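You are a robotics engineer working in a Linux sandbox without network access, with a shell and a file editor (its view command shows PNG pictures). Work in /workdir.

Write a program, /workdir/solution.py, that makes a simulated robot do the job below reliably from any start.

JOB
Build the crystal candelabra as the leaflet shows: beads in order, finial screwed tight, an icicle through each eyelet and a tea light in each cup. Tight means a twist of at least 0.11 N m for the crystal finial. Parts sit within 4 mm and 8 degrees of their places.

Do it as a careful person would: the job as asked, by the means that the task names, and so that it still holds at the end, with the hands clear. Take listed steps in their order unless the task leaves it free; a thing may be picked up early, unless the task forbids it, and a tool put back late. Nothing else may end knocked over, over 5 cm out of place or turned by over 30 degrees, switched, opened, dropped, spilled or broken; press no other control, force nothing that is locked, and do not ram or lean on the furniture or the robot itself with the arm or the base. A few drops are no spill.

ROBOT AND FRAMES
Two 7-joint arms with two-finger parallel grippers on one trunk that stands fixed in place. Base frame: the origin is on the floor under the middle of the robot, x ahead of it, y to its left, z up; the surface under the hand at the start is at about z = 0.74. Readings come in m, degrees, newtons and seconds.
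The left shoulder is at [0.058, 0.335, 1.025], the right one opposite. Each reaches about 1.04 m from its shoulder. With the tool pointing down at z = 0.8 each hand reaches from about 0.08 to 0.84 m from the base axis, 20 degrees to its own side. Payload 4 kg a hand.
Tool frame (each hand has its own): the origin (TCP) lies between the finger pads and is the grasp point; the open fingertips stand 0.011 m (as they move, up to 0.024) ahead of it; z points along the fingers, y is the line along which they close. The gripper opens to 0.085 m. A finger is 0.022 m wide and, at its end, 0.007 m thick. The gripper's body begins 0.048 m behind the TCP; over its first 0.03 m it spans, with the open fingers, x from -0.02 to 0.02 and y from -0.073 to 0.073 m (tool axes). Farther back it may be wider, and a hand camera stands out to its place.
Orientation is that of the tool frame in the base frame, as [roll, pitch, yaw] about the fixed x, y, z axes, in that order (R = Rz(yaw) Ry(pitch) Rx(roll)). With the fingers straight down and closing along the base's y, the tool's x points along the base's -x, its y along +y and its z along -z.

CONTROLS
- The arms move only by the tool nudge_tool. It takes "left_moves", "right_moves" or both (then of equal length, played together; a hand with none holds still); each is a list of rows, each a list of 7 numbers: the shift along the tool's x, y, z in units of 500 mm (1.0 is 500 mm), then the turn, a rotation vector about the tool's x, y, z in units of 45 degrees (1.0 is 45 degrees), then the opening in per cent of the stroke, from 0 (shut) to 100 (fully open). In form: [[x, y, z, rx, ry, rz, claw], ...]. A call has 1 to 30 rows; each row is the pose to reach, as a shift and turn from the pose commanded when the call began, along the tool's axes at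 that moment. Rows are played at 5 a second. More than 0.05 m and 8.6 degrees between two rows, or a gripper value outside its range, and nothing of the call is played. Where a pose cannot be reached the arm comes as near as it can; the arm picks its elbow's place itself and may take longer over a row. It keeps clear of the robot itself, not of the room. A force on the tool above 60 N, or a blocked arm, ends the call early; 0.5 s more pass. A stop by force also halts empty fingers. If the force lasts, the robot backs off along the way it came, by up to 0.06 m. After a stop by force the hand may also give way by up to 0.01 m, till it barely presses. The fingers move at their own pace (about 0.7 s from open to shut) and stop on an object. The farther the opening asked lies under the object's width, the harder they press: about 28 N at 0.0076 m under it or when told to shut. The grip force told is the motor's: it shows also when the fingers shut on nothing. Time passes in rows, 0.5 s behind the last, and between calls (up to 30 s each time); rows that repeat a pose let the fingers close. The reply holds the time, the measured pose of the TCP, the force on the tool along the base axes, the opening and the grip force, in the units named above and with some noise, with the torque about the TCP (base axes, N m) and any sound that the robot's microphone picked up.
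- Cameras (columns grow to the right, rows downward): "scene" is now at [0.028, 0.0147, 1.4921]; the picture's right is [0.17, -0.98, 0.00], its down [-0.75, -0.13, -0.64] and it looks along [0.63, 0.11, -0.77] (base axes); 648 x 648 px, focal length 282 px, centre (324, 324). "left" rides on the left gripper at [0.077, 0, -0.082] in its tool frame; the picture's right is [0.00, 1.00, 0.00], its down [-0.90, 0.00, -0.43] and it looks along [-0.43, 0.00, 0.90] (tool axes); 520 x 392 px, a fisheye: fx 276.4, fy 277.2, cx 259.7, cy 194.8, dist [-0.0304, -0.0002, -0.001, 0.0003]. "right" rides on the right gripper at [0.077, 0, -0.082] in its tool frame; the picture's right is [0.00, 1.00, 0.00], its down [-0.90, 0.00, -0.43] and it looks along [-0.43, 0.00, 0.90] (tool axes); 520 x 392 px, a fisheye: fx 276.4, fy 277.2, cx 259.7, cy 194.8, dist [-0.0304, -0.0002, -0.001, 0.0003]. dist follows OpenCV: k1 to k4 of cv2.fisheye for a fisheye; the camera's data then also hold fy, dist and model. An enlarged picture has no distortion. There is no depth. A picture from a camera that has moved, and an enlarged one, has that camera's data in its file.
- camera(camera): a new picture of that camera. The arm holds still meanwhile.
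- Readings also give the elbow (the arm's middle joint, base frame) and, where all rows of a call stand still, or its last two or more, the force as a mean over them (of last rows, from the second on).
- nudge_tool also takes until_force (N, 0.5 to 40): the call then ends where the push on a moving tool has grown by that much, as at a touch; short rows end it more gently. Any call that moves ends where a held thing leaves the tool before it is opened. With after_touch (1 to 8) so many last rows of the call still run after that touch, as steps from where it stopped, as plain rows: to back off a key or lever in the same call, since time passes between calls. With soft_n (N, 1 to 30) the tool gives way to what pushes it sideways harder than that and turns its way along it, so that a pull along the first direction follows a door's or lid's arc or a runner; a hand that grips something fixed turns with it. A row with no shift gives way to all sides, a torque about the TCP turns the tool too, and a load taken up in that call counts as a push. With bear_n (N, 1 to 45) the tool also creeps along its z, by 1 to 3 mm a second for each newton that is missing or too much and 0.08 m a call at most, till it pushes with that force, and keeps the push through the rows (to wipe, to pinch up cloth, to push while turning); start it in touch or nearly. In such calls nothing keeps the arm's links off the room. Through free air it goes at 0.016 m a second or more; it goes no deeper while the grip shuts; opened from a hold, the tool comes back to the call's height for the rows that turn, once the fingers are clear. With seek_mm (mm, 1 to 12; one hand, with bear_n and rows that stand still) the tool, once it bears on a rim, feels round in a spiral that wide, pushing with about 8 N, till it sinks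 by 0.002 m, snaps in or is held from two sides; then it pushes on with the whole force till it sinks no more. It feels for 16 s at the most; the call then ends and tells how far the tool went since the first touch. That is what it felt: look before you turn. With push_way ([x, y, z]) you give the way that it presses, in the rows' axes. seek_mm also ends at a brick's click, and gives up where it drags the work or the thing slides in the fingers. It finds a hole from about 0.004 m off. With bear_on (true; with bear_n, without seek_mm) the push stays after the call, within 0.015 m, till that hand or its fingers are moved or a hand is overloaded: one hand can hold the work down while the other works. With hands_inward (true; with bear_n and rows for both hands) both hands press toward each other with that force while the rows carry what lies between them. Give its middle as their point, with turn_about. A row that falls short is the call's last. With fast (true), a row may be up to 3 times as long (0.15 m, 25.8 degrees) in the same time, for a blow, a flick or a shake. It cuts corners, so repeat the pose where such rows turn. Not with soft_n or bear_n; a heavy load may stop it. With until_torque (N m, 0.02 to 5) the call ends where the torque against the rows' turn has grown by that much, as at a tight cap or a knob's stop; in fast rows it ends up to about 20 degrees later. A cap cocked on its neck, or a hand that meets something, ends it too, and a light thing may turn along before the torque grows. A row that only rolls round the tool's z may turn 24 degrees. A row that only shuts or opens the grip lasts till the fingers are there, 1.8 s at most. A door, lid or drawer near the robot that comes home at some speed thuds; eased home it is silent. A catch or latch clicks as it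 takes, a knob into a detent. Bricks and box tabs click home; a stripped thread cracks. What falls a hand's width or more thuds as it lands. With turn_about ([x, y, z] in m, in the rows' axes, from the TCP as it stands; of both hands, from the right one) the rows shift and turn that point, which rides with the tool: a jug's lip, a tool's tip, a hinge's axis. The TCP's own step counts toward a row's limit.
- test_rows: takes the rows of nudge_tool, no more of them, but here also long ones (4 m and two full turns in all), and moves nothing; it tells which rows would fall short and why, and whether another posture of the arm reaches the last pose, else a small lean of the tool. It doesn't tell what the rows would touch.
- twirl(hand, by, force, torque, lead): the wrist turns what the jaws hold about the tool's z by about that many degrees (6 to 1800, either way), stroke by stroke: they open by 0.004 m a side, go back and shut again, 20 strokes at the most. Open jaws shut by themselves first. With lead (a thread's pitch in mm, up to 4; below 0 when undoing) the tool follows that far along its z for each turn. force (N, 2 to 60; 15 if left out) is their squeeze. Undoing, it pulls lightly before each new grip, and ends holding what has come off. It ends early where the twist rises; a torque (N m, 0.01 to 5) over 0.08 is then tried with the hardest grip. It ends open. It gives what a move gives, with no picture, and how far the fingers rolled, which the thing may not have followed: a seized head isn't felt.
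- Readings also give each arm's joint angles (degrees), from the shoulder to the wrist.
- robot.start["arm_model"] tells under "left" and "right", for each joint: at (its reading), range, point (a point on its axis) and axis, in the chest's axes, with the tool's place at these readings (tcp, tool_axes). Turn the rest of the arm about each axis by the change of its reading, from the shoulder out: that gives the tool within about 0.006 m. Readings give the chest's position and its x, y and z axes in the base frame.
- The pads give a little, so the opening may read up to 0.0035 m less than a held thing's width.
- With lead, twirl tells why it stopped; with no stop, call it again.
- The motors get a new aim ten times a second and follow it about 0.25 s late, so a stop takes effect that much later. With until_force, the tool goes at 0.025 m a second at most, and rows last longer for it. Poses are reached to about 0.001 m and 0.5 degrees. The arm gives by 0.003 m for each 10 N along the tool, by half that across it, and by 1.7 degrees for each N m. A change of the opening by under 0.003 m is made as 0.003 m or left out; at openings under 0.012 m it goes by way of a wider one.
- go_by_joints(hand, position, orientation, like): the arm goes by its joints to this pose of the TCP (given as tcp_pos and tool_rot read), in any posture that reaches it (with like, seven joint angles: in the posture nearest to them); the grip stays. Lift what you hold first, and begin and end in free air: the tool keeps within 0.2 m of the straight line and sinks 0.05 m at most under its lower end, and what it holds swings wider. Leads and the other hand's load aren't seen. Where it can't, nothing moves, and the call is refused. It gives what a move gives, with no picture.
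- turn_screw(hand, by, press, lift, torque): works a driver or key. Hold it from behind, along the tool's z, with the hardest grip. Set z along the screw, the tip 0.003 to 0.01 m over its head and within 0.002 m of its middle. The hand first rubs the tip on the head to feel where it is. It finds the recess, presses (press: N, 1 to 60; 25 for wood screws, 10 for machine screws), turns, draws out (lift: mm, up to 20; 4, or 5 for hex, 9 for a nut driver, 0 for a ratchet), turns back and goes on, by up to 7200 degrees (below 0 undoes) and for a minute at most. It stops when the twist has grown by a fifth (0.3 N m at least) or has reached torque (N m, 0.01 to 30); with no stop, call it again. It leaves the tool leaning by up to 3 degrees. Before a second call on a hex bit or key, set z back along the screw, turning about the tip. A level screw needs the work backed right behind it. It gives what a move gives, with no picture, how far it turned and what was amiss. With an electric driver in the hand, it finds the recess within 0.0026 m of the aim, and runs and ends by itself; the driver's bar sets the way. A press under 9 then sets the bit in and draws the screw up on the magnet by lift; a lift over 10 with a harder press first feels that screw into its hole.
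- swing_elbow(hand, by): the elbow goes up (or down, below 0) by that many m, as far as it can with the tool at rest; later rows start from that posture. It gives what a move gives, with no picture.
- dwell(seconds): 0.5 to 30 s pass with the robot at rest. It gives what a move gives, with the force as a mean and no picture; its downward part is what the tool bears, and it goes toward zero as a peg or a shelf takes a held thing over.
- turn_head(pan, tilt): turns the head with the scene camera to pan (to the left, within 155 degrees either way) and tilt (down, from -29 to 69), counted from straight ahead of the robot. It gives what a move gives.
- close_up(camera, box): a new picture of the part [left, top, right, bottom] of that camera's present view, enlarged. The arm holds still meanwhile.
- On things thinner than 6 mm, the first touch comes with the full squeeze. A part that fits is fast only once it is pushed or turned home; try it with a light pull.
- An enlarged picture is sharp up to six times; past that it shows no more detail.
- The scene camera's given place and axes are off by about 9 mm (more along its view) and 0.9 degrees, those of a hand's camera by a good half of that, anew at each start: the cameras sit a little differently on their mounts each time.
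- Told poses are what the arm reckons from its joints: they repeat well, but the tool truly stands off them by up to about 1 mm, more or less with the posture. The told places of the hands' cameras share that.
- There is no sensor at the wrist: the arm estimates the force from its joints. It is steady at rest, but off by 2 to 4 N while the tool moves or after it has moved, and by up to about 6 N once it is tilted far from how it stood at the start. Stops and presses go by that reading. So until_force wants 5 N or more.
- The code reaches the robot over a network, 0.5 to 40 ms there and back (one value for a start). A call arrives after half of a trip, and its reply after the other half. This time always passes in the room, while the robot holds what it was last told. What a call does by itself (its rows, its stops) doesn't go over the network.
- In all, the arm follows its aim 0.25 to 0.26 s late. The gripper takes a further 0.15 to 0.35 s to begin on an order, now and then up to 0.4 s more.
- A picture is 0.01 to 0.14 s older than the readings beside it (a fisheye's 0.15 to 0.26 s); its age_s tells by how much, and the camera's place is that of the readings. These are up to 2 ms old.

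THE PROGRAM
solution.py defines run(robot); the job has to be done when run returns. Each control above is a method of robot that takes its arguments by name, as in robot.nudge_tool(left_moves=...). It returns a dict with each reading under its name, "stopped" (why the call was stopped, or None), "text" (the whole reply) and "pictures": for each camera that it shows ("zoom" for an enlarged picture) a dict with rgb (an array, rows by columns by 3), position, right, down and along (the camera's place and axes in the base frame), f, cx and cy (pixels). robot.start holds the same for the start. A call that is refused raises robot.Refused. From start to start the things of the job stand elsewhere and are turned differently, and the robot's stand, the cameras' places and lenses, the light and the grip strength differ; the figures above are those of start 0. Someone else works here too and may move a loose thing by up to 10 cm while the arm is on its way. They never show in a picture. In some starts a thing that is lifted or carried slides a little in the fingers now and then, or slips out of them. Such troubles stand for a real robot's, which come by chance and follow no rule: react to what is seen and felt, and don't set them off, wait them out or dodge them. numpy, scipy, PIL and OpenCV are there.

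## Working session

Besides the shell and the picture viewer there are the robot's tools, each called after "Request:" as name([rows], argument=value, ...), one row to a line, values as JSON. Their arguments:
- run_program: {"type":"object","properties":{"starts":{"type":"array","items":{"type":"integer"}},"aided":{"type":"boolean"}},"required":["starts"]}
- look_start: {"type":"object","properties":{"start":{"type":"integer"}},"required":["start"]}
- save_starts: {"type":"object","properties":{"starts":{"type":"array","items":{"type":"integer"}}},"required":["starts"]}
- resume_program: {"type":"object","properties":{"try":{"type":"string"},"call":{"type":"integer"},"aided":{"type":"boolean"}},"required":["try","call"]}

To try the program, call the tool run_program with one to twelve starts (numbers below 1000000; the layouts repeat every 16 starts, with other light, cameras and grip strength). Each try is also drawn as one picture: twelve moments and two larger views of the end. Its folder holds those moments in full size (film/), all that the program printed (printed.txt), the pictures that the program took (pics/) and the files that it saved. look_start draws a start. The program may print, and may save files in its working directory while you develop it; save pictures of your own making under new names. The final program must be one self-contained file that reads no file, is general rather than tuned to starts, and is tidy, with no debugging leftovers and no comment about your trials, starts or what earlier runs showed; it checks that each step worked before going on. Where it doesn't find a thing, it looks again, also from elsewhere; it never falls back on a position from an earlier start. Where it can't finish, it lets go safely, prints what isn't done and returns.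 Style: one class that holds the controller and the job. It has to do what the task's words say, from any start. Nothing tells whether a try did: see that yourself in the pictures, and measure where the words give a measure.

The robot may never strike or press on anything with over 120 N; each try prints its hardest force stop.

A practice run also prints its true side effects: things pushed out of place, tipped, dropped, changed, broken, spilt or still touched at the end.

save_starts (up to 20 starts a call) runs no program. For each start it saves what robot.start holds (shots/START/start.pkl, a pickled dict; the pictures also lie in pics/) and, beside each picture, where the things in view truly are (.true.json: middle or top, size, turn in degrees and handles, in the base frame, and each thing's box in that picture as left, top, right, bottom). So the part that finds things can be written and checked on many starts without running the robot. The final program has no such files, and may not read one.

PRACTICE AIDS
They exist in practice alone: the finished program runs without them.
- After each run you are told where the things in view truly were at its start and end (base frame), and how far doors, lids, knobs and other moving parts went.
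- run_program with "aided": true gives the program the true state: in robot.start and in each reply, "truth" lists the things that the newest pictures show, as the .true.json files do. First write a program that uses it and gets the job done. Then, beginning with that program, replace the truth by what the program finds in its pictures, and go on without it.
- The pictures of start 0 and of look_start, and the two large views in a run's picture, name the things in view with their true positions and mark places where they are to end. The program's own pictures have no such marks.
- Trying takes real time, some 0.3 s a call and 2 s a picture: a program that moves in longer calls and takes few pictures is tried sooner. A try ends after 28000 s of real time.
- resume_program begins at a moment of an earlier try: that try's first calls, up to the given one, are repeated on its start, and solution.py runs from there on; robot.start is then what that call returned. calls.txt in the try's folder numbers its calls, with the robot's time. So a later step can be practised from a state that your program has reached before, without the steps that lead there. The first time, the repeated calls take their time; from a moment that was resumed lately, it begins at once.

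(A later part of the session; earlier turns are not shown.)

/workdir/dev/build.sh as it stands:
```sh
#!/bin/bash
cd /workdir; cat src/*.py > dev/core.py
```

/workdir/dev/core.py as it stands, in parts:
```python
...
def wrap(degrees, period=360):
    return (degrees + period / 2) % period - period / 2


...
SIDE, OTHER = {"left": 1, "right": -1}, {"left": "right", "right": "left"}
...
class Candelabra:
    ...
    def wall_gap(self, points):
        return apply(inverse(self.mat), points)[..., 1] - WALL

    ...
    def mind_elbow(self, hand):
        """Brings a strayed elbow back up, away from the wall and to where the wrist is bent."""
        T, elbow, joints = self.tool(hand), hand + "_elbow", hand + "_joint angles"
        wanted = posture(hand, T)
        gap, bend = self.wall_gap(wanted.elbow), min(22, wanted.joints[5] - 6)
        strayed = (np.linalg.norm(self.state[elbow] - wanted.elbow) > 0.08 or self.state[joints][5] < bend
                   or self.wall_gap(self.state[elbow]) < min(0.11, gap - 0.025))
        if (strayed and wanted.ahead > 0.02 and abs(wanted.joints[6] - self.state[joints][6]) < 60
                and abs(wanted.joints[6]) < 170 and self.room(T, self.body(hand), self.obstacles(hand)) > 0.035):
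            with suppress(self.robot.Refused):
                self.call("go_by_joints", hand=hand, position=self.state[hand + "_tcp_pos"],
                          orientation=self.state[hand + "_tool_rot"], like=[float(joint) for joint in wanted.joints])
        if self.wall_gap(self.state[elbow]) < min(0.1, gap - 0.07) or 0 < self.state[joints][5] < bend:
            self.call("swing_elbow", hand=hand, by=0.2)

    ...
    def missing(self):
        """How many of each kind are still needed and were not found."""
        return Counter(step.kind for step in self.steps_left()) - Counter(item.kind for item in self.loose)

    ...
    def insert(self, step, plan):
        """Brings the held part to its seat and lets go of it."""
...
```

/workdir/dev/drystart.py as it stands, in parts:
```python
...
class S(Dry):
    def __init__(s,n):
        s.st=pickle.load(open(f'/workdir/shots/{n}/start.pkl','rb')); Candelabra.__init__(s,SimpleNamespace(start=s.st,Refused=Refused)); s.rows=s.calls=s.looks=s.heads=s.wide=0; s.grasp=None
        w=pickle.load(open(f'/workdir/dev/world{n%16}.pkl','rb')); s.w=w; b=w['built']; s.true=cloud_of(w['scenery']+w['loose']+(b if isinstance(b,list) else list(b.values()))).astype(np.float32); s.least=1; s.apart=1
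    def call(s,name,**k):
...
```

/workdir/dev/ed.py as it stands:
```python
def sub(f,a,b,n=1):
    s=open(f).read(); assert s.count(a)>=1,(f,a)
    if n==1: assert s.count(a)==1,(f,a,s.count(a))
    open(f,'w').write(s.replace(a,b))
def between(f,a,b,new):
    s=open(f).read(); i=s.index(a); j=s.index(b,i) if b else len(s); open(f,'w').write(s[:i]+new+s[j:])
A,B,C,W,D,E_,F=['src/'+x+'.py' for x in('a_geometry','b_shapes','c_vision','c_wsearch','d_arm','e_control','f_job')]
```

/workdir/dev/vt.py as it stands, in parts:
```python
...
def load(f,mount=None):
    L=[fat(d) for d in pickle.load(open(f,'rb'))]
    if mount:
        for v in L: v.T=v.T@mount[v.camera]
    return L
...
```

Request:
run_program(starts=[3005,2014,3018,114])

```text
start 3005: the program ran to its end; ended at 51 s after 114 calls; force stops 0; side effects: none; picture: runs/043_start3005/film.png
truly, at the start (base frame, m): candelabra base middle [0.628, -0.047, 0.84], turned -103.0 degrees; silver stem foot middle [0.718, -0.251, 0.761], turned -58.0 degrees; teal crystal bead middle [0.503, 0.006, 0.762], turned 2.0 degrees; rhinestone spacer middle [0.705, -0.161, 0.753], turned -153.0 degrees; clear crystal ball middle [0.68, -0.398, 0.767], turned 13.0 degrees; rhinestone spacer middle [0.605, -0.415, 0.753], turned 29.0 degrees; candelabra crown middle [0.72, 0.3, 0.757], turned 106.0 degrees; teal crystal bead middle [0.586, -0.304, 0.762], turned -103.0 degrees; crystal peg cup middle [0.417, -0.174, 0.765], turned -76.0 degrees; gold tea light middle [0.548, 0.375, 0.764], turned -89.0 degrees; teal icicle middle [0.625, 0.069, 0.787], turned -103.0 degrees; crystal peg cup middle [0.519, -0.277, 0.765], turned -121.0 degrees; gold tea light middle [0.552, 0.278,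 0.767], turned 83.0 degrees; teal icicle middle [0.666, 0.06, 0.787], turned -103.0 degrees; crystal peg cup middle [0.47, -0.052, 0.765], turned -126.0 degrees; gold tea light middle [0.55, 0.156, 0.767], turned -103.0 degrees
truly, at the end (base frame, m): candelabra base middle [0.628, -0.047, 0.84], turned -103.0 degrees; silver stem foot middle [0.718, -0.251, 0.761], turned -58.0 degrees; teal crystal bead middle [0.503, 0.006, 0.762], turned 2.0 degrees; rhinestone spacer middle [0.705, -0.161, 0.753], turned -153.0 degrees; clear crystal ball middle [0.68, -0.398, 0.767], turned 13.0 degrees; rhinestone spacer middle [0.605, -0.415, 0.753], turned 29.0 degrees; candelabra crown middle [0.72, 0.3, 0.757], turned 106.0 degrees; teal crystal bead middle [0.586, -0.304, 0.762], turned -103.0 degrees; crystal peg cup middle [0.417, -0.174, 0.765], turned -76.0 degrees; gold tea light middle [0.548, 0.375, 0.764], turned -89.0 degrees; teal icicle middle [0.625, 0.069, 0.787], turned -103.0 degrees; crystal peg cup middle [0.519, -0.277, 0.765], turned -121.0 degrees; gold tea light middle [0.552, 0.278, 0.767], turned 83.0 degrees; teal icicle middle [0.666, 0.06, 0.787], turned -103.0 degrees; crystal peg cup middle [0.47, -0.052, 0.765], turned -126.0 degrees; gold tea light middle [0.55, 0.156, 0.767], turned -103.0 degrees
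2 swing_elbow [] right 0.097 None
3 nudge_tool ['right_moves'] None 0.108 None
4 nudge_tool ['left_moves'] None 0.108 None
5 camera [] None 0.108 None
59 go_by_joints [] right 0.191 None
missing {} surveys 1 least 0.097

start 2014: the program ran to its end; ended at 51 s after 114 calls; force stops 0; side effects: none; picture: runs/043_start2014/film.png
truly, at the start (base frame, m): candelabra base middle [0.523, 0.026, 0.84], turned -97.0 degrees; silver stem foot middle [0.632, 0.036, 0.761], turned -15.0 degrees; teal crystal bead middle [0.539, -0.073, 0.762], turned -81.0 degrees; rhinestone spacer middle [0.653, -0.113, 0.75], turned -91.0 degrees; clear crystal ball middle [0.679, -0.269, 0.759], turned -122.0 degrees; rhinestone spacer middle [0.545, -0.365, 0.751], turned 97.0 degrees; candelabra crown middle [0.566, 0.343, 0.757], turned 85.0 degrees; teal crystal bead middle [0.337, -0.215, 0.762], turned -35.0 degrees; crystal peg cup middle [0.359, 0.079, 0.765], turned -97.0 degrees; gold tea light middle [0.407, 0.366, 0.767], turned -114.0 degrees; teal icicle middle [0.51, 0.142, 0.787], turned -97.0 degrees; crystal peg cup middle [0.452, -0.093, 0.765], turned 161.0 degrees; gold tea light middle [0.348, 0.164, 0.765], turned 125.0 degrees; teal icicle middle [0.551, 0.136, 0.787], turned -97.0 degrees; crystal peg cup middle [0.492, -0.231, 0.765], turned -136.0 degrees; gold tea light middle [0.453, 0.495, 0.759], turned -105.0 degrees
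truly, at the end (base frame, m): candelabra base middle [0.523, 0.026, 0.84], turned -97.0 degrees; silver stem foot middle [0.632, 0.036, 0.761], turned -15.0 degrees; teal crystal bead middle [0.539, -0.073, 0.762], turned -81.0 degrees; rhinestone spacer middle [0.653, -0.113, 0.75], turned -91.0 degrees; clear crystal ball middle [0.679, -0.269, 0.759], turned -122.0 degrees; rhinestone spacer middle [0.545, -0.365, 0.751], turned 97.0 degrees; candelabra crown middle [0.566, 0.343, 0.757], turned 85.0 degrees; teal crystal bead middle [0.337, -0.215, 0.762], turned -35.0 degrees; crystal peg cup middle [0.359, 0.079, 0.765], turned -97.0 degrees; gold tea light middle [0.407, 0.366, 0.767], turned -114.0 degrees; teal icicle middle [0.51, 0.142, 0.787], turned -97.0 degrees; crystal peg cup middle [0.452, -0.093, 0.765], turned 161.0 degrees; gold tea light middle [0.348, 0.164, 0.765], turned 125.0 degrees; teal icicle middle [0.551, 0.136, 0.787], turned -97.0 degrees; crystal peg cup middle [0.492, -0.231, 0.765], turned -136.0 degrees; gold tea light middle [0.453, 0.495, 0.759], turned -105.0 degrees
2 swing_elbow [] right 0.122 None
3 nudge_tool ['right_moves'] None 0.126 None
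4 nudge_tool ['left_moves'] None 0.126 None
5 camera [] None 0.126 None
missing {} surveys 1 least 0.122

start 3018: the program ran to its end; ended at 61 s after 114 calls; force stops 0; side effects: none; picture: runs/043_start3018/film.png
truly, at the start (base frame, m): candelabra base middle [0.545, 0.185, 0.84], turned -76.0 degrees; silver stem foot middle [0.696, 0.089, 0.761], turned -55.0 degrees; teal crystal bead middle [0.609, -0.125, 0.762], turned 108.0 degrees; rhinestone spacer middle [0.676, 0.211, 0.753], turned 176.0 degrees; clear crystal ball middle [0.705, -0.107, 0.767], turned 107.0 degrees; rhinestone spacer middle [0.463, 0.155, 0.753], turned 102.0 degrees; candelabra crown middle [0.506, 0.522, 0.757], turned -128.0 degrees; teal crystal bead middle [0.683, -0.22, 0.754], turned 131.0 degrees; crystal peg cup middle [0.465, -0.214, 0.765], turned -166.0 degrees; gold tea light middle [0.312, 0.338, 0.765], turned -6.0 degrees; teal icicle middle [0.491, 0.288, 0.787], turned -76.0 degrees; crystal peg cup middle [0.391, 0.156, 0.765], turned -96.0 degrees; gold tea light middle [0.435, 0.243, 0.767], turned -81.0 degrees; teal icicle middle [0.532, 0.299, 0.787], turned -76.0 degrees; crystal peg cup middle [0.431, -0.028, 0.765], turned 43.0 degrees; gold tea light middle [0.279, 0.458, 0.764], turned -45.0 degrees
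truly, at the end (base frame, m): candelabra base middle [0.545, 0.185, 0.84], turned -76.0 degrees; silver stem foot middle [0.696, 0.089, 0.761], turned -55.0 degrees; teal crystal bead middle [0.609, -0.125, 0.762], turned 108.0 degrees; rhinestone spacer middle [0.676, 0.211, 0.753], turned 176.0 degrees; clear crystal ball middle [0.705, -0.107, 0.767], turned 107.0 degrees; rhinestone spacer middle [0.463, 0.155, 0.753], turned 102.0 degrees; candelabra crown middle [0.506, 0.522, 0.757], turned -128.0 degrees; teal crystal bead middle [0.683, -0.22, 0.754], turned 131.0 degrees; crystal peg cup middle [0.465, -0.214, 0.765], turned -166.0 degrees; gold tea light middle [0.312, 0.338, 0.765], turned -6.0 degrees; teal icicle middle [0.491, 0.288, 0.787], turned -76.0 degrees; crystal peg cup middle [0.391, 0.156, 0.765], turned -96.0 degrees; gold tea light middle [0.435, 0.243, 0.767], turned -81.0 degrees; teal icicle middle [0.532, 0.299, 0.787], turned -76.0 degrees; crystal peg cup middle [0.431, -0.028, 0.765], turned 43.0 degrees; gold tea light middle [0.279, 0.458, 0.764], turned -45.0 degrees
2 go_by_joints [] right 0.205 None
3 nudge_tool ['right_moves'] None 0.224 None
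4 go_by_joints [] left 0.224 None
5 nudge_tool ['left_moves'] None 0.224 None
missing {} surveys 1 least 0.205

start 114: the program ran to its end; ended at 51 s after 114 calls; force stops 0; side effects: none; picture: runs/043_start114/film.png
truly, at the start (base frame, m): candelabra base middle [0.621, -0.029, 0.84], turned -77.0 degrees; silver stem foot middle [0.79, -0.217, 0.761], turned 38.0 degrees; teal crystal bead middle [0.539, -0.069, 0.762], turned -78.0 degrees; rhinestone spacer middle [0.774, -0.084, 0.753], turned -57.0 degrees; clear crystal ball middle [0.778, -0.3, 0.767], turned -77.0 degrees; rhinestone spacer middle [0.667, -0.332, 0.753], turned 14.0 degrees; candelabra crown middle [0.596, 0.227, 0.757], turned -77.0 degrees; teal crystal bead middle [0.543, -0.437, 0.762], turned 160.0 degrees; crystal peg cup middle [0.553, -0.329, 0.765], turned 13.0 degrees; gold tea light middle [0.383, 0.147, 0.765], turned -6.0 degrees; teal icicle middle [0.567, 0.074, 0.787], turned -77.0 degrees; crystal peg cup middle [0.777, -0.379, 0.765], turned -175.0 degrees; gold tea light middle [0.423, 0.313, 0.767], turned 109.0 degrees; teal icicle middle [0.608, 0.084, 0.787], turned -77.0 degrees; crystal peg cup middle [0.482, -0.115, 0.765], turned 122.0 degrees; gold tea light middle [0.416, 0.063, 0.767], turned 114.0 degrees
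truly, at the end (base frame, m): candelabra base middle [0.621, -0.029, 0.84], turned -77.0 degrees; silver stem foot middle [0.79, -0.217, 0.761], turned 38.0 degrees; teal crystal bead middle [0.539, -0.069, 0.762], turned -78.0 degrees; rhinestone spacer middle [0.774, -0.084, 0.753], turned -57.0 degrees; clear crystal ball middle [0.778, -0.3, 0.767], turned -77.0 degrees; rhinestone spacer middle [0.667, -0.332, 0.753], turned 14.0 degrees; candelabra crown middle [0.596, 0.227, 0.757], turned -77.0 degrees; teal crystal bead middle [0.543, -0.437, 0.762], turned 160.0 degrees; crystal peg cup middle [0.553, -0.329, 0.765], turned 13.0 degrees; gold tea light middle [0.383, 0.147, 0.765], turned -6.0 degrees; teal icicle middle [0.567, 0.074, 0.787], turned -77.0 degrees; crystal peg cup middle [0.777, -0.379, 0.765], turned -175.0 degrees; gold tea light middle [0.423, 0.313, 0.767], turned 109.0 degrees; teal icicle middle [0.608, 0.084, 0.787], turned -77.0 degrees; crystal peg cup middle [0.482, -0.115, 0.765], turned 122.0 degrees; gold tea light middle [0.416, 0.063, 0.767], turned 114.0 degrees
2 nudge_tool ['right_moves'] None 0.239 None
3 nudge_tool ['left_moves'] None 0.239 None
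4 camera [] None 0.239 None
5 close_up [] None 0.239 None
59 go_by_joints [] right 0.370 None
missing {} surveys 1 least 0.239
```

```bash
cd /workdir; sed -n 1,135p src/d_arm.py; python - <<'E'
import pickle
s=pickle.load(open('shots/3018/start.pkl','rb')); m=s['arm_model']['left']; print(m.keys() if isinstance(m,dict) else type(m)); print(m)
E
```

```text
# -------------------------------------------------------------------------- arms

SIDE, OTHER = {"left": 1, "right": -1}, {"left": "right", "right": "left"}
BY_WALL = "right"
DOWN = np.diag([-1.0, 1.0, -1.0])
CAMERA = pose((0.077, 0, -0.082), about_y(-25.5) @ about_z(90))
STROKE = 0.085
CHEST, UPPER_ARM, FOREARM, WRIST = UP * 1.025, 0.4208, 0.3143, 0.3095
CORNERS = np.array(list(product((False, True), repeat=3)))
ELBOW_TO_LEFT = np.radians(8)


def tool_turn(azimuth, lean=0.0):
    """Fingers down with the camera facing this azimuth, then leaned that way."""
    return about_z(azimuth) @ about_y(-lean) @ DOWN


def tilt_and_yaw(R):
    tilt = swing(-UP, R[:, 2])
    return turn_vector(tilt), heading(tilt.T @ R @ DOWN)


def shoulder(hand):
    return CHEST + [0.06, 0.333 * SIDE[hand], 0]


def posture(hand, tools):
    """Stretch, elbow and joint angles of an arm for tool poses, its elbow up, and how far the wrist stays
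    bent if the elbow strays outward: a straight wrist throws the elbow about."""
    side, z, y = SIDE[hand], tools[..., :3, 2], tools[..., :3, 1]
    line = tools[..., :3, 3] - WRIST * z - shoulder(hand)
    stretch, way = np.linalg.norm(line, axis=-1, keepdims=True), unit(line)
    length = np.clip(stretch, 0.12, UPPER_ARM + FOREARM - MM)
    along = (UPPER_ARM ** 2 - FOREARM ** 2 + length ** 2) / (2 * length)
    left = unit(np.cross(UP, way))
    out = np.cos(ELBOW_TO_LEFT) * np.cross(way, left) + np.sin(ELBOW_TO_LEFT) * left
    upper = along * way + np.sqrt(UPPER_ARM ** 2 - along ** 2) * out
    fore = unit(length * way - upper)
    hinge2, hinge4, hinge6 = unit(np.cross(UP, upper)), unit(np.cross(upper, fore)), unit(np.cross(fore, z))

    def between(a, b, axis):
        return np.degrees(np.arctan2((np.cross(a, b) * axis).sum(-1), (a * b).sum(-1)))

    joints = [side * between(hinge2, np.array([0, 1, 0]), UP), between(UP, upper, hinge2),
              side * between(hinge2, hinge4, unit(upper)), between(upper, fore, hinge4),
              side * between(hinge4, hinge6, fore), between(fore, z, hinge6), side * between(-hinge6, y, z)]
    bend = np.degrees(np.arccos((z * way).sum(-1).clip(-1, 1)) - np.arccos((fore * way).sum(-1)))
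    return SimpleNamespace(stretch=stretch[..., 0], elbow=shoulder(hand) + upper, joints=joints,
                           bend=bend + 60 * np.maximum(0, side * (z * left).sum(-1) - 0.2),
                           ahead=(upper * np.cross(left, UP)).sum(-1))


def ease(hand, tools, last_joint=165):
    """How far the arm is from its limits, in degrees or the like; below 0 it is beyond them."""
    arm = posture(hand, tools)
    across = np.linalg.norm((tools[..., :3, 3] - WRIST * tools[..., :3, 2] - shoulder(OTHER[hand]))[..., :2], axis=-1)
    bend = np.minimum(arm.joints[5], arm.bend + 5) if hand == BY_WALL else arm.joints[5]
    return np.min([(0.722 - arm.stretch) * 500, (arm.stretch - 0.26) * 500, (arm.ahead - 0.03) * 200,
                   150 - np.abs(arm.joints[4]), 111 - arm.joints[5], bend - 15,
                   last_joint - np.abs(arm.joints[6]), (across - 0.3) * 200], axis=0)


def linkage(model, joints):
    """An arm at these joint angles: the pose of its tool, how each joint moves that, and its elbow."""
    T, points, axes = pose(CHEST), [], []
    for point, axis, change in zip(np.array(model["point"]), unit(model["axis"]), np.radians(joints - model["at"])):
        points.append(apply(T, point))
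        axes.append(T[:3, :3] @ axis)
        T = T @ turned(np.eye(4), turn(axis * change), point)
    T = T @ pose(model["tcp"], np.transpose(model["tool_axes"]))
    return T, np.c_[np.cross(axes, T[:3, 3] - points), axes].T, points[3]


def arm_track(model, joints, path):
    """The elbow's places and the wrist's bends while an arm follows a path with the least motion of its joints."""
    joints, track = np.array(joints, float), []
    for goal in path:
        for share in 1 / np.array([4, 3, 2, 1, 1]):
            T, motion, elbow = linkage(model, joints)
            miss = np.r_[goal[:3, 3] - T[:3, 3], turn_vector(goal[:3, :3] @ T[:3, :3].T)]
            joints += share * np.degrees(motion.T @ np.linalg.solve(motion @ motion.T + 1e-5 * np.eye(6), miss))
        track.append((elbow, joints[5]))
    return map(np.array, zip(*track))


def glide(start, goal, step=0.04, wind=None):
    """Poses along a straight line; wind is the turn about the vertical, else the shortest."""
    (tilt0, yaw0), (tilt1, yaw1) = tilt_and_yaw(start[:3, :3]), tilt_and_yaw(goal[:3, :3])
    wind = wrap(yaw1 - yaw0) if wind is None else wind
    shift = goal[:3, 3] - start[:3, 3]
    sweep = np.hypot(wind, np.degrees(np.linalg.norm(tilt1 - tilt0)))
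    count = max(1, int(np.ceil(max(np.linalg.norm(shift) / step, sweep / 7))))
    return [pose(start[:3, 3] + s * shift, turn(tilt0 + s * (tilt1 - tilt0)) @ tool_turn(yaw0 + s * wind))
            for s in np.arange(1, count + 1) / count]


def gap_to(T, boxes, cloud, enough=0.04):
    """The least gap between boxes on the tool and a cloud, up to enough; below 0 if a point is inside."""
    local, gap = cv2.transform(cloud[None], inverse(T)[:3]), enough
    local = local[:, cv2.inRange(local, boxes[:, 0].min(0) - gap, boxes[:, 1].max(0) + gap)[0] > 0]
    for low, high in boxes if local.size else ():
        near = cv2.inRange(local, low - gap, high + gap)[0] > 0
        if near.any():
            over = np.maximum(low - local[0, near], local[0, near] - high)
            gap = min(gap, (np.linalg.norm(np.maximum(over, 0), axis=1) + np.minimum(over.max(1), 0)).min())
    return gap


def box_corners(boxes):
    return np.where(CORNERS, boxes[:, None, 1], boxes[:, None, 0]).reshape(-1, 3)


def strain(hand, tools, usable):
    """What it costs an arm to work at the usable ones of these poses; infinite where it cannot."""
    lean, roll = np.degrees(np.arccos(np.clip(-tools[..., 2, 2], -1, 1))), np.abs(tools[..., 2, 1])
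    usable, cost = usable & (lean < 53) & (roll < 0.42), (lean / 40) ** 2 + 3 * roll
    spare = np.minimum(ease(hand, tools[usable]), 158 - np.abs(posture(hand, tools[usable]).joints[6]))
    cost[usable] += np.where(spare > 1, 2 * np.exp(-np.abs(spare) / 12), np.inf)
    return np.where(usable, cost, np.inf)


def eased(hand, T):
    """A pose leaned to or from the shoulder by as little as the arm needs."""
    axis = unit(np.cross(UP, shoulder(hand) - T[:3, 3]))
    options = np.array([turned(T, turn(axis * np.radians(lean)), T[:3, 3]) for lean in either_way(12, 3)])
    return options[np.argmax(np.minimum(ease(hand, options), 3))]


def way_out(hand, T, rise=0.02):
    """From a grip: the pose straight above it, and the one drawn back along the fingers from there."""
    lifted = shifted(T, UP * rise)
    return lifted, eased(hand, lifted @ pose((0, 0, -0.06)))


dict_keys(['at', 'range', 'point', 'axis', 'slides', 'tcp', 'tool_axes'])
{'at': [133.91, -40.98, 83.91, 88.4, 40.93, 95.11, 132.46], 'range': [[-175.0, 175.0], [-126.0, 126.0], [-175.0, 175.0], [2.0, 145.0], [-175.0, 175.0], [-117.0, 117.0], [-175.0, 175.0]], 'point': [[0.06, 0.33, -0.1284], [0.0639, 0.3263, 0.0], [0.1642, 0.4212, 0.1588], [0.256, 0.5177, 0.3218], [0.3926, 0.3617, 0.3449], [0.4637, 0.2839, 0.3545], [0.4639, 0.2836, 0.187]], 'axis': [[0.0, 0.0, -1.0], [0.7204, -0.6936, 0.0], [0.4548, 0.4724, 0.7549], [0.5971, 0.4672, -0.6521], [0.6732, -0.7339, 0.0907], [0.7369, 0.676, 0.0005], [0.0015, -0.0009, -1.0]], 'slides': [False, False, False, False, False, False, False], 'tcp': [0.4641, 0.2835, 0.045], 'tool_axes': [[-1.0, -0.0012, -0.0015], [-0.0012, 1.0, -0.0009], [0.0015, -0.0009, -1.0]]}
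```

```bash
cd /workdir; cat > /tmp/e1.py <<'E'
import sys; sys.path.insert(0,'/workdir/dev')
from ed import *
sub(E_,'''        if (strayed and wanted.ahead > 0.02 and abs(wanted.joints[6] - self.state[joints][6]) < 60
''','''        flipped = self.held is None and self.state[joints][5] < -30
        if (strayed and wanted.ahead > 0.02 and (flipped or abs(wanted.joints[6] - self.state[joints][6]) < 60)
''')
E
python /tmp/e1.py; bash dev/build.sh
cat > solution.py <<'E'
import sys; sys.path.insert(0,'/workdir/dev')
from core import *
class S(Candelabra):
    n=0; least=1
    def call(s,name,**k):
        try: r=super().call(name,**k)
        except s.robot.Refused as e: print(s.n,name,k.get('hand'),'refused',str(e)[:120]); raise
        s.n+=1
        g=s.wall_gap(s.state['right_elbow']) if s.mat is not None else 1; s.least=min(s.least,g)
        if r.get('stopped') or name in('swing_elbow','go_by_joints'): print(s.n,name,k.get('hand'),f'{g:.3f}',r.get('stopped'),np.round(s.state[k.get('hand','left' if 'left_moves' in k else 'right')+'_joint angles']))
        return r
    def build(s,step): print('missing',dict(s.missing()),'surveys',s.surveys,f'least {s.least:.3f}'); raise KeyboardInterrupt
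def run(robot):
    c=S(robot); case=c.state['left_tcp_pos'][2]>1.03
    for h in SIDE:
        q=np.array(c.state[h+'_joint angles'])
        q[[4,6]]+=180; q[5]*=-1
        if case: q[[0,2]]+=180; q[1]*=-1
        with suppress(robot.Refused): c.call('go_by_joints',hand=h,position=c.state[h+'_tcp_pos'],orientation=c.state[h+'_tool_rot'],like=wrap(q).tolist())
    print('--')
    with suppress(KeyboardInterrupt): c.run()
E
```

```text
(no output)
```

Request:
run_program(starts=[114,12])

```text
start 114: the program ran to its end; ended at 89 s after 121 calls; force stops 0; side effects: none; picture: runs/044_start114/film.png
truly, at the start (base frame, m): candelabra base middle [0.621, -0.029, 0.84], turned -77.0 degrees; silver stem foot middle [0.79, -0.217, 0.761], turned 38.0 degrees; teal crystal bead middle [0.539, -0.069, 0.762], turned -78.0 degrees; rhinestone spacer middle [0.774, -0.084, 0.753], turned -57.0 degrees; clear crystal ball middle [0.778, -0.3, 0.767], turned -77.0 degrees; rhinestone spacer middle [0.667, -0.332, 0.753], turned 14.0 degrees; candelabra crown middle [0.596, 0.227, 0.757], turned -77.0 degrees; teal crystal bead middle [0.543, -0.437, 0.762], turned 160.0 degrees; crystal peg cup middle [0.553, -0.329, 0.765], turned 13.0 degrees; gold tea light middle [0.383, 0.147, 0.765], turned -6.0 degrees; teal icicle middle [0.567, 0.074, 0.787], turned -77.0 degrees; crystal peg cup middle [0.777, -0.379, 0.765], turned -175.0 degrees; gold tea light middle [0.423, 0.313, 0.767], turned 109.0 degrees; teal icicle middle [0.608, 0.084, 0.787], turned -77.0 degrees; crystal peg cup middle [0.482, -0.115, 0.765], turned 122.0 degrees; gold tea light middle [0.416, 0.063, 0.767], turned 114.0 degrees
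truly, at the end (base frame, m): candelabra base middle [0.621, -0.029, 0.84], turned -77.0 degrees; silver stem foot middle [0.79, -0.217, 0.761], turned 38.0 degrees; teal crystal bead middle [0.539, -0.069, 0.762], turned -78.0 degrees; rhinestone spacer middle [0.774, -0.084, 0.753], turned -57.0 degrees; clear crystal ball middle [0.778, -0.3, 0.767], turned -77.0 degrees; rhinestone spacer middle [0.667, -0.332, 0.753], turned 14.0 degrees; candelabra crown middle [0.596, 0.227, 0.757], turned -77.0 degrees; teal crystal bead middle [0.543, -0.437, 0.762], turned 160.0 degrees; crystal peg cup middle [0.553, -0.329, 0.765], turned 13.0 degrees; gold tea light middle [0.383, 0.147, 0.765], turned -6.0 degrees; teal icicle middle [0.567, 0.074, 0.787], turned -77.0 degrees; crystal peg cup middle [0.777, -0.379, 0.765], turned -175.0 degrees; gold tea light middle [0.423, 0.313, 0.767], turned 109.0 degrees; teal icicle middle [0.608, 0.084, 0.787], turned -77.0 degrees; crystal peg cup middle [0.482, -0.115, 0.765], turned 122.0 degrees; gold tea light middle [0.416, 0.063, 0.767], turned 114.0 degrees
0 go_by_joints left refused it found no way there; nothing moved
1 go_by_joints right 1.000 None [ 145.  -37.  105.   93. -144.  -79.  -45.]
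--
6 go_by_joints right 0.400 None [  24.   19.   21.   91.   -7.   71. -162.]
73 go_by_joints right 0.370 None [ 12.  30.  11.  63.   3.  78. 139.]
missing {} surveys 1 least 0.175

start 12: the program ran to its end; ended at 121 s after 125 calls; force stops 0; side effects: none; picture: runs/044_start12/film.png
truly, at the start (base frame, m): candelabra base middle [0.6, -0.011, 0.84], turned -99.0 degrees; silver stem foot middle [0.726, -0.045, 0.761], turned 58.0 degrees; teal crystal bead middle [0.576, -0.107, 0.762], turned -13.0 degrees; rhinestone spacer middle [0.718, -0.108, 0.753], turned -94.0 degrees; clear crystal ball middle [0.68, -0.303, 0.767], turned -129.0 degrees; rhinestone spacer middle [0.596, -0.213, 0.753], turned -136.0 degrees; candelabra crown middle [0.723, 0.3, 0.757], turned 88.0 degrees; teal crystal bead middle [0.412, -0.225, 0.762], turned 166.0 degrees; crystal peg cup middle [0.475, -0.016, 0.765], turned 147.0 degrees; gold tea light middle [0.616, 0.169, 0.767], turned -89.0 degrees; teal icicle middle [0.59, 0.105, 0.787], turned -99.0 degrees; crystal peg cup middle [0.398, -0.105, 0.757], turned -6.0 degrees; gold tea light middle [0.452, 0.278, 0.765], turned -142.0 degrees; teal icicle middle [0.631, 0.098, 0.787], turned -99.0 degrees; crystal peg cup middle [0.588, -0.401, 0.757], turned -11.0 degrees; gold tea light middle [0.473, 0.194, 0.767], turned -176.0 degrees
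truly, at the end (base frame, m): candelabra base middle [0.6, -0.011, 0.84], turned -99.0 degrees; silver stem foot middle [0.726, -0.045, 0.761], turned 58.0 degrees; teal crystal bead middle [0.576, -0.107, 0.762], turned -13.0 degrees; rhinestone spacer middle [0.718, -0.108, 0.753], turned -94.0 degrees; clear crystal ball middle [0.68, -0.303, 0.767], turned -129.0 degrees; rhinestone spacer middle [0.596, -0.213, 0.753], turned -136.0 degrees; candelabra crown middle [0.723, 0.3, 0.757], turned 88.0 degrees; teal crystal bead middle [0.412, -0.225, 0.762], turned 166.0 degrees; crystal peg cup middle [0.475, -0.016, 0.765], turned 147.0 degrees; gold tea light middle [0.616, 0.169, 0.767], turned -89.0 degrees; teal icicle middle [0.59, 0.105, 0.787], turned -99.0 degrees; crystal peg cup middle [0.398, -0.105, 0.757], turned -6.0 degrees; gold tea light middle [0.452, 0.278, 0.765], turned -142.0 degrees; teal icicle middle [0.631, 0.098, 0.787], turned -99.0 degrees; crystal peg cup middle [0.588, -0.401, 0.757], turned -11.0 degrees; gold tea light middle [0.473, 0.194, 0.767], turned -176.0 degrees
1 go_by_joints left 1.000 None [ -18.   32.  -54.   86. -154.  -75.  -38.]
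2 go_by_joints right 1.000 None [ -18.   30.  -52.   84. -156.  -77.  -36.]
--
6 swing_elbow right 0.163 None [   1.   23.  -18.   84. -173.  -74.   -6.]
7 go_by_joints right refused it found no way there; nothing moved
9 go_by_joints right 0.200 None [  19.   19.   18.   86.   -6.   76. -106.]
11 go_by_joints left 0.165 None [  2.  24. -19.  87.   8.  70. 158.]
Looking again: the left hand did not arrive (None)
21 go_by_joints left 0.165 None [  2.  23. -17.  74.  17.  78. 118.]
missing {} surveys 1 least 0.090
```

```bash
cd /workdir; cat src/c_vision.py; sed -n 136,260p src/d_arm.py
```

```text
# ------------------------------------------------------------------------ vision
# A view is an undistorted picture with its camera's pose and the hands that were in it.

def project(view, points):
    lens = np.array([[view.f, 0, view.centre[0]], [0, view.f, view.centre[1]], [0, 0, 1]]) @ inverse(view.T)[:3]
    points = np.asarray(points)
    if not points.size:
        return points[..., :2]
    scaled = cv2.transform(points.reshape(1, -1, 3), lens).reshape(points.shape)
    return scaled[..., :2] / np.maximum(scaled[..., 2:], 1e-6)


def sample(view, points, blur=0):
    """The colours at which points are seen; blur is a step in a pyramid of blurs."""
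    stride = 1 + blur // 2
    if blur not in view.blurred:
        view.blurred[blur] = cv2.GaussianBlur(view.rgb, (0, 0), 0.8 * 1.5 ** blur)[::stride, ::stride].copy()
    pixels = (project(view, points) / stride).astype(np.float32)
    colours = cv2.remap(view.blurred[blur], pixels, None, cv2.INTER_LINEAR, borderMode=cv2.BORDER_REPLICATE)
    return colours.astype(np.float32)


def in_picture(view, points, margin=3):
    pixels = project(view, points)
    return ((pixels > margin) & (pixels < np.array(view.rgb.shape[1::-1]) - margin)).all(-1)


def behind_things(points, eye, things):
    hidden = np.zeros(len(points), bool)
    length = np.linalg.norm(eye - points, axis=1)
    rays = (eye - points) / length[:, None]
    for item in things:
        form = shape(item.kind)
        if not (np.linalg.norm(np.cross(middle(item) - points, rays), axis=1) < form.radius).any():
            continue
        starts, ways = apply(inverse(item.T), points), rays @ item.T[:3, :3]
        for solid in form.solids:
            enter, leave = cross_box(starts - solid.origin, ways, solid.low, solid.high)
            enter = np.maximum(enter, 0.5 * MM)
            hit = np.flatnonzero((leave > enter) & (enter < length) & ~hidden)
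            if solid.section is not None and len(hit):
                steps = np.linspace(0, 1, int((leave - enter)[hit].max() / (1.2 * MM)) + 2)
                reach = enter[hit, None] + (leave - enter)[hit, None] * steps
                p = (starts[hit, None] - solid.origin + ways[hit, None] * reach[..., None]) * (4 / MM)
                rows, columns = (p[..., 2] + 1.5).astype(int), (np.hypot(p[..., 0], p[..., 1]) + 0.5).astype(int)
                hit = hit[solid.section[rows, columns].any(1)]
            hidden[hit] = True
    return hidden


def behind_hands(points, eye, hands, margin=1.2 * MM):
    hidden = np.zeros(len(points), bool)
    for T, width in hands:
        starts, end = apply(inverse(T), points), apply(inverse(T), eye)
        boxes = hand_boxes(width)
        enter, leave = cross_box(starts, end - starts, boxes[:, 0].min(0) - margin, boxes[:, 1].max(0) + margin)
        if not ((leave > np.maximum(enter, 0)) & (enter < 1)).any():
            continue
        for low, high in boxes:
            if np.linalg.norm(end - np.clip(end, low, high)) > 12 * MM:
                enter, leave = cross_box(starts, end - starts, low - margin, high + margin)
                hidden |= (leave > np.maximum(enter, 0)) & (enter < 1)
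    return hidden


def outline(item, eye):
    """Points on the edges that a thing shows to an eye, and the direction across each."""
    edges = shape(item.kind).edges
    toward = apply(inverse(item.T), eye) - edges[:, :3]
    first, second = (edges[:, 6:9] * toward).sum(1) > 0, (edges[:, 9:12] * toward).sum(1) > 0
    edges = edges[(first != second) | (first + edges[:, 12] > 1)]
    points = apply(item.T, edges[:, :3])
    across = np.cross(edges[:, 3:6] @ item.T[:3, :3].T, unit(eye - points))
    keep = (np.linalg.norm(across, axis=1) > 0.35) & (~behind_things(points, eye, [item]) | (edges[:, 12] > 1))
    return points[keep], unit(across[keep])


def seen_outline(item, view, others=(), near=None):
    eye = view.T[:3, 3]
    points, across = outline(item, eye)
    keep = in_picture(view, points)
    if near is not None:
        keep &= np.linalg.norm(points - near[0], axis=1) < near[1]
    points, across = points[keep], across[keep]
    keep = ~behind_hands(points, eye, view.hands) & ~behind_things(points, eye, [*others, *view.held])
    return points[keep], across[keep]


def find_edges(view, points, across, slack):
    """How far across each point the picture's edge lies, and how clear it is (0 to 1)."""
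    rays = points - view.T[:3, 3]
    pixel = np.linalg.norm(rays, axis=1).mean() / view.f
    step = max(slack / 4, 0.7 * pixel)
    count = int(np.ceil(2.2 * slack / step)) + 2
    offsets = np.arange(-count, count + 1) * step
    blur = int(np.clip(np.log(0.7 * step / pixel / 0.8) / np.log(1.5), 0, 6))
    along = np.cross(across, unit(rays)) * max(0.5 * MM, 1.5 * step)
    line = points[:, None] + across[:, None] * offsets[:, None]
    strips = np.stack([np.sqrt(sample(view, line + k * along[:, None], blur) + 8) for k in (-1, 0, 1)])
    mean = strips.mean(0)
    slope = np.linalg.norm(mean[:, 2:] - mean[:, :-2], axis=2)
    strength = np.maximum(slope - 0.25 * np.linalg.norm(strips[2] - strips[0], axis=2)[:, 1:-1], 0)
    left, centre, right = slope[:, :-2], slope[:, 1:-1], slope[:, 2:]
    clear = strength[:, 1:-1] ** 2 / (strength[:, 1:-1] ** 2 + 0.45 ** 2) * ((centre >= left) & (centre > right))
    place = offsets[2:-2] + step * np.clip((right - left) / (2 * (2 * centre - left - right) + 1e-6), -0.5, 0.5)
    best = np.argmax(clear * np.exp(-0.5 * (place / slack) ** 2), axis=1)
    rows = np.arange(len(points))
    return place[rows, best], clear[rows, best]


def leeway(shift, degrees, R=np.eye(3)):
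    """The stiffness of a guess that may be off by so much along and about the axes R."""
    axes = np.kron(np.eye(2), R)
    return axes @ np.diag(np.r_[np.ones(3) / shift, np.ones(3) / np.radians(degrees)] ** 2) @ axes.T


FREE, UPRIGHT = leeway(10 * MM, 20), leeway([10 * MM, 10 * MM, MM], [0.001, 0.001, 20])


def fit(item, views, others=(), slack=2 * MM, finest=0.4 * MM, stiffness=FREE, near=None):
    """Moves a thing onto the edges in the views; its score is the share of them that is found."""
    result = thing(item.kind, item.T.copy())
    moved = np.zeros(6)
    rounds = max(1, int(np.ceil(np.log(slack / finest) / np.log(1.35))))
    for width in [slack, *np.geomspace(slack, finest, rounds + 1), finest]:
        centre, rows, misses, weights = middle(result), [], [], []
        for view in views:
            points, across = seen_outline(result, view, others, near)
            if len(points) > 5:
                miss, clear = find_edges(view, points, across, width)
                rows.append(np.c_[across, np.cross(points - centre, across)])
                misses.append(miss)
                weights.append(clear)
        if not rows:
            result.score, result.count = 0.0, 0
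            return result
        rows, misses, weights = np.vstack(rows), np.concatenate(misses), np.concatenate(weights)
        change = np.zeros(6)
        for _ in range(4):
            agree = weights * np.exp(-0.5 * ((misses - rows @ change) / width) ** 2)
            weighted = rows.T * agree / (2 * width) ** 2
            change = np.linalg.solve(weighted @ rows + stiffness, weighted @ misses - stiffness @ moved)
        moved += change
        result.T = shifted(turned(result.T, turn(change[3:]), centre), change[:3])
    result.score, result.count = agree.mean(), len(agree)
    return result


def fisheye_rays(picture, pixels):
    flat = (pixels + 0.5 - [picture["cx"], picture["cy"]]) / [picture["f"], picture["fy"]]
    bent = theta = np.linalg.norm(flat, axis=1)
    for _ in range(6):
        theta = bent / np.polyval([*picture["dist"][::-1], 1], theta ** 2)
    return np.c_[unit(flat) * np.sin(theta)[:, None], np.cos(theta)]


def fisheye_pixels(picture, local):
    theta = np.arctan2(np.linalg.norm(local[..., :2], axis=-1), local[..., 2])
    bent = theta * np.polyval([*picture["dist"][::-1], 1], theta ** 2)
    return unit(local[..., :2]) * bent[..., None] * [picture["f"], picture["fy"]] + [picture["cx"], picture["cy"]]


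def told_pose(picture):
    axes = np.c_[picture["right"], picture["down"], picture["along"]]
    return pose(picture["position"], Rotation.from_matrix(axes).as_matrix())


def mounting_error(pictures):
    """The pose of a hand camera in its told frame that makes rays to the same spots meet, and those spots."""
    sift, matcher = cv2.SIFT_create(1500, contrastThreshold=0.02), cv2.BFMatcher()
    told = np.array([told_pose(picture) for picture in pictures])
    rays, marks, pairs = [], [], []
    for picture in pictures:
        grey = cv2.resize(cv2.cvtColor(picture["rgb"], cv2.COLOR_RGB2GRAY), None, fx=2, fy=2,
                          interpolation=cv2.INTER_CUBIC)
        spots, described = sift.detectAndCompute(grey, None)
        small = [i for i, spot in enumerate(spots) if spot.size < 24]
        rays.append(fisheye_rays(picture, np.array([spots[i].pt for i in small]) / 2 - 0.375))
        marks.append(described[small])
    for i, j in combinations(range(len(pictures)), 2):
        if np.linalg.norm(told[i, :3, 3] - told[j, :3, 3]) > 0.03:
            pairs += [(i, j, *rays[i][a.queryIdx], *rays[j][a.trainIdx])
                      for a, b in matcher.knnMatch(marks[i], marks[j], k=2) if a.distance < 0.75 * b.distance]

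    def meeting(error, pairs):
        cameras = told @ pose(error[:3], turn(error[3:]))
        one, two = cameras[pairs[:, 0].astype(int)], cameras[pairs[:, 1].astype(int)]
        a = np.einsum("nij,nj->ni", one[:, :3, :3], pairs[:, 2:5])
        b = np.einsum("nij,nj->ni", two[:, :3, :3], pairs[:, 5:8])
        between, normal = two[:, :3, 3] - one[:, :3, 3], np.cross(a, b)
        ta, tb = np.cross(between, a), np.cross(between, b)
        miss = (between * normal).sum(1) / np.sqrt((ta ** 2).sum(1) + (tb ** 2).sum(1))
        depth = np.minimum((ta * normal).sum(1), (tb * normal).sum(1)) / ((normal ** 2).sum(1) + 1e-12)
        reach = (tb * normal).sum(1) / ((normal ** 2).sum(1) + 1e-12)
        return miss, depth, one[:, :3, 3] + reach[:, None] * a, np.linalg.norm(normal, axis=1)

    pairs, error = np.array(pairs), np.zeros(6)
    miss, depth, _, _ = meeting(error, pairs)
    pairs = pairs[(np.abs(miss) < 0.06) & (depth > 0.18) & (depth < 2)]
    for spread in (0.01, 0.003, 0.001):
        error = least_squares(lambda e: meeting(e, pairs)[0] / spread, error, loss="cauchy", x_scale=0.01).x
    miss, _, spots, parallax = meeting(error, pairs)
    return pose(error[:3], turn(error[3:])), spots[(np.abs(miss) < 0.002) & (parallax > 0.15)]


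def top_view(view, frame, xs, ys, blur=0):
    """The picture laid onto the x-y plane of a frame, and where it holds anything."""
    grid = (frame[:3, 3] + xs[:, None] * frame[:3, 0] + ys[:, None, None] * frame[:3, 1]).astype(np.float32)
    coarse = grid[2::5, 2::5]
    free = ~behind_hands(coarse.reshape(-1, 3), view.T[:3, 3], view.hands, 3 * MM).reshape(coarse.shape[:2])
    free = cv2.resize((free & in_picture(view, coarse, 6)).astype(np.uint8), grid.shape[1::-1])
    return sample(view, grid, blur), free > 0


def warmth(rgb):
    """Near 0 for grey and white, about 0.25 for wood, below 0 for teal."""
    return (rgb[..., 0] - rgb[..., 2]) / (rgb[..., 0] + rgb[..., 2] + 10)


def mat_in(view):
    """The pose of the dark rectangle that has wood all round it, or None."""
    step, best = 4 * MM, (0.0, None)
    xs, ys = np.arange(0.1, 1.1, step), np.arange(-0.9, 0.9, step)
    inner = np.round(2 * MAT[::-1] / step).astype(int)
    template = np.pad(np.pad(np.zeros(inner - 14), 7, constant_values=-1), 7, constant_values=1).astype(np.float32)
    template[template < 0] *= (template > 0).sum() / (template < 0).sum()
    for yaw in np.arange(-30, 30.1, 1.0):
        frame = pose(UP * MAT_TOP, about_z(yaw))
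        rgb = sample(view, apply(frame, np.stack([*np.meshgrid(xs, ys), np.zeros((len(ys), len(xs)))], axis=-1)))
        contrast = cv2.matchTemplate(warmth(rgb), template, cv2.TM_CCORR) / (template > 0).sum()
        _, score, _, corner = cv2.minMaxLoc(contrast)
        if score > best[0]:
            centre = np.array([xs[0], ys[0]]) + step * (corner + (np.array(template.shape[::-1]) - 1) / 2)
            best = (score, frame @ pose([*centre, 0]))
    return best[1] if best[0] > 0.07 else None
# ------------------------------------------------------------------------- grips

# The width between the pads, the band of a part's height that they press on, and how low they may reach.
BANDS = {"foot": (48.5, 0, 7, 1.5), "spacer": (27.6, 1, 9, 1.5), "bead": (32.5, 10.6, 17.4, 6),
         "ball": (42.8, 14.4, 23.6, 10), "crown": (26, 9, 18, 9.7), "finial": (26, 21, 31.5, 16),
         "icicle": (14.4, 49, 59, 49.5), "cup": (45, 22, 35, 20), "light": (37.8, 1, 18, 11.5)}
PITCHES = [0] + [sign * pitch for pitch in (12, 24, 36, 45, 60, 75, 90, 105, 120, 135) for sign in (1, -1)]
# The tilts by way of which an overturned part is set upright.
STAGES = {"foot": (48, 128), "cup": (49, 90), "light": (90,)}
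GAPE, NARROW, SQUEEZE, RELEASE = 14 * MM, 8 * MM, 5.5 * MM, 9 * MM
# How far a part is lifted before it is pulled out from under the crown.
LOW_RISE = 7 * MM


def girth(kind):
    return BANDS[kind][0] * MM


@lru_cache(None)
def padded_hand(width):
    """The hand's boxes with a margin all round, but for the tips of the pads."""
    margin = np.full((len(hand_boxes(width)), 3), 2.5 * MM)
    margin[:2], margin[2:4] = (0, 1.5 * MM, 0), 1.5 * MM
    return hand_boxes(width) + np.stack([-margin, margin], axis=1)


@lru_cache(None)
def grips(kind):
    """Tool poses in a part's frame, with their cost, the length of its axis that they leave free,
    and how far short of its seat they have to let go of it."""
    width, bottom, top, lowest = np.array(BANDS[kind]) * MM
    tip, boxes, found = fingertip(width), hand_boxes(width), []
    band = np.linspace(bottom, top, 30)[:, None] * UP
    lifts = (0, -3.5, 3) + (-9, -11, -13) * (kind == "icicle")
    for pitch, lift, aside in product(PITCHES, lifts, either_way(10, 2.5)):
        R = about_y(pitch) @ DOWN
        corners = np.array([[-11 * MM, 0, tip], [11 * MM, 0, tip]]) @ R.T
        T = pose([aside * MM - corners[:, 0].mean(), 0, lowest + lift * MM - corners[:, 2].min()], R)
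        x, _, z = apply(inverse(T), band).T
        inside = np.clip(np.minimum(11 * MM - np.abs(x), tip - z) / (3 * MM), 0, 1)
        hold = inside.mean() * max(1.0, (top - bottom) / (8 * MM))
        if hold > 0.28 and gap_to(T, boxes[4:], shape(kind).cloud) > 3 * MM:
            enter, leave = cross_box(inverse(T)[:3, 3], R[2], boxes[4:, 0] - 9 * MM, boxes[4:, 1] + 9 * MM)
            off_middle = abs(inside @ x) / inside.sum()
            cost = 2 * max(0.0, 1 - hold) + off_middle / (15 * MM) + abs(pitch) / 90 + abs(lift) / 20
            found.append(SimpleNamespace(T=T, pitch=pitch, lift=lift, cost=cost, short=-lift * MM * (lift < -4),
                                         free=enter[leave > enter].min(initial=1.0)))
    return found


def band_of(kind):
    return UP * np.mean(BANDS[kind][1:3]) * MM


def rough_grips(item):
    """Tool poses that have a part between the fingers, however it lies, and its width at each."""
    points, found = cloud_of([item])[1:], []
    hearts = [apply(item.T, band_of(item.kind))] + [middle(item)] * (item.kind == "icicle")
    leans = [*either_way(48, 12), 52, -52]
    for heart, azimuth, lean, twist in product(hearts, range(0, 360, 12), leans, either_way(30, 30)):
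        R = tool_turn(azimuth, lean) @ about_z(twist)
        x, y, _ = ((points - heart) @ R).T
        for aside in either_way(6 * MM, 6 * MM):
            low, high = np.percentile(y[np.abs(x - aside) < 14 * MM], [0, 100])
            width = round(high - low, 3)
            T = pose(heart + R @ [aside, (low + high) / 2, 5 * MM - fingertip(width)], R)
            lift = points[:, 2].min() + 2 * MM - apply(T, box_corners(padded_hand(width + RELEASE)[:2]))[:, 2].min()
            if lift < 6 * MM:
                found.append((shifted(T, UP * max(0.0, lift)), width))
    return map(np.array, zip(*found))


def spins(kind, T, step=15):
    """The poses in which a part is the same as at T."""
    if kind != "crown":
        T = pose(T[:3, 3], about_z(np.degrees(np.arctan2(T[1, 2], T[0, 2]))) @ about_y(angle(T[:3, 2], UP)))
    return np.array([T @ pose(R=about_z(yaw)) for yaw in range(0, 360, 90 if kind == "crown" else step)])


def upturned(item):
    return item.T @ pose(UP * shape(item.kind).height, about_y(180))


def rise_of(item):
    """How far a part is lifted straight up: an icicle has to leave its rack."""
    return SPIKE + 8 * MM if hangs(item) else 0.02


def centred(kind, grip):
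    """A part's pose in the tool frame once the pads have pushed it into their middle."""
    band = apply(grip, band_of(kind))
    grip = turned(grip, swing(grip[:3, 2], grip[:3, 2] * [1, 0, 1]), band)
    return shifted(grip, -band * [0, 1, 0])


def cheapest(options, costs, extra, limit):
    """The option whose cost and extra cost together are the least under a limit, and that sum."""
    best = None
    for i in np.argsort(costs):
        if costs[i] >= limit - 0.05:
            break
        total = costs[i] + extra(options[i])
        if total < limit:
            best, limit = options[i], total
    return best, limit


def cost_unless(possible):
    return 0.0 if possible else np.inf


class Trouble(Exception):
    """A step did not go as meant; the job looks again and tries anew until a step's troubles weigh too much."""

    def __init__(self, text, weight=2):
        super().__init__(text)
        self.weight = weight
```

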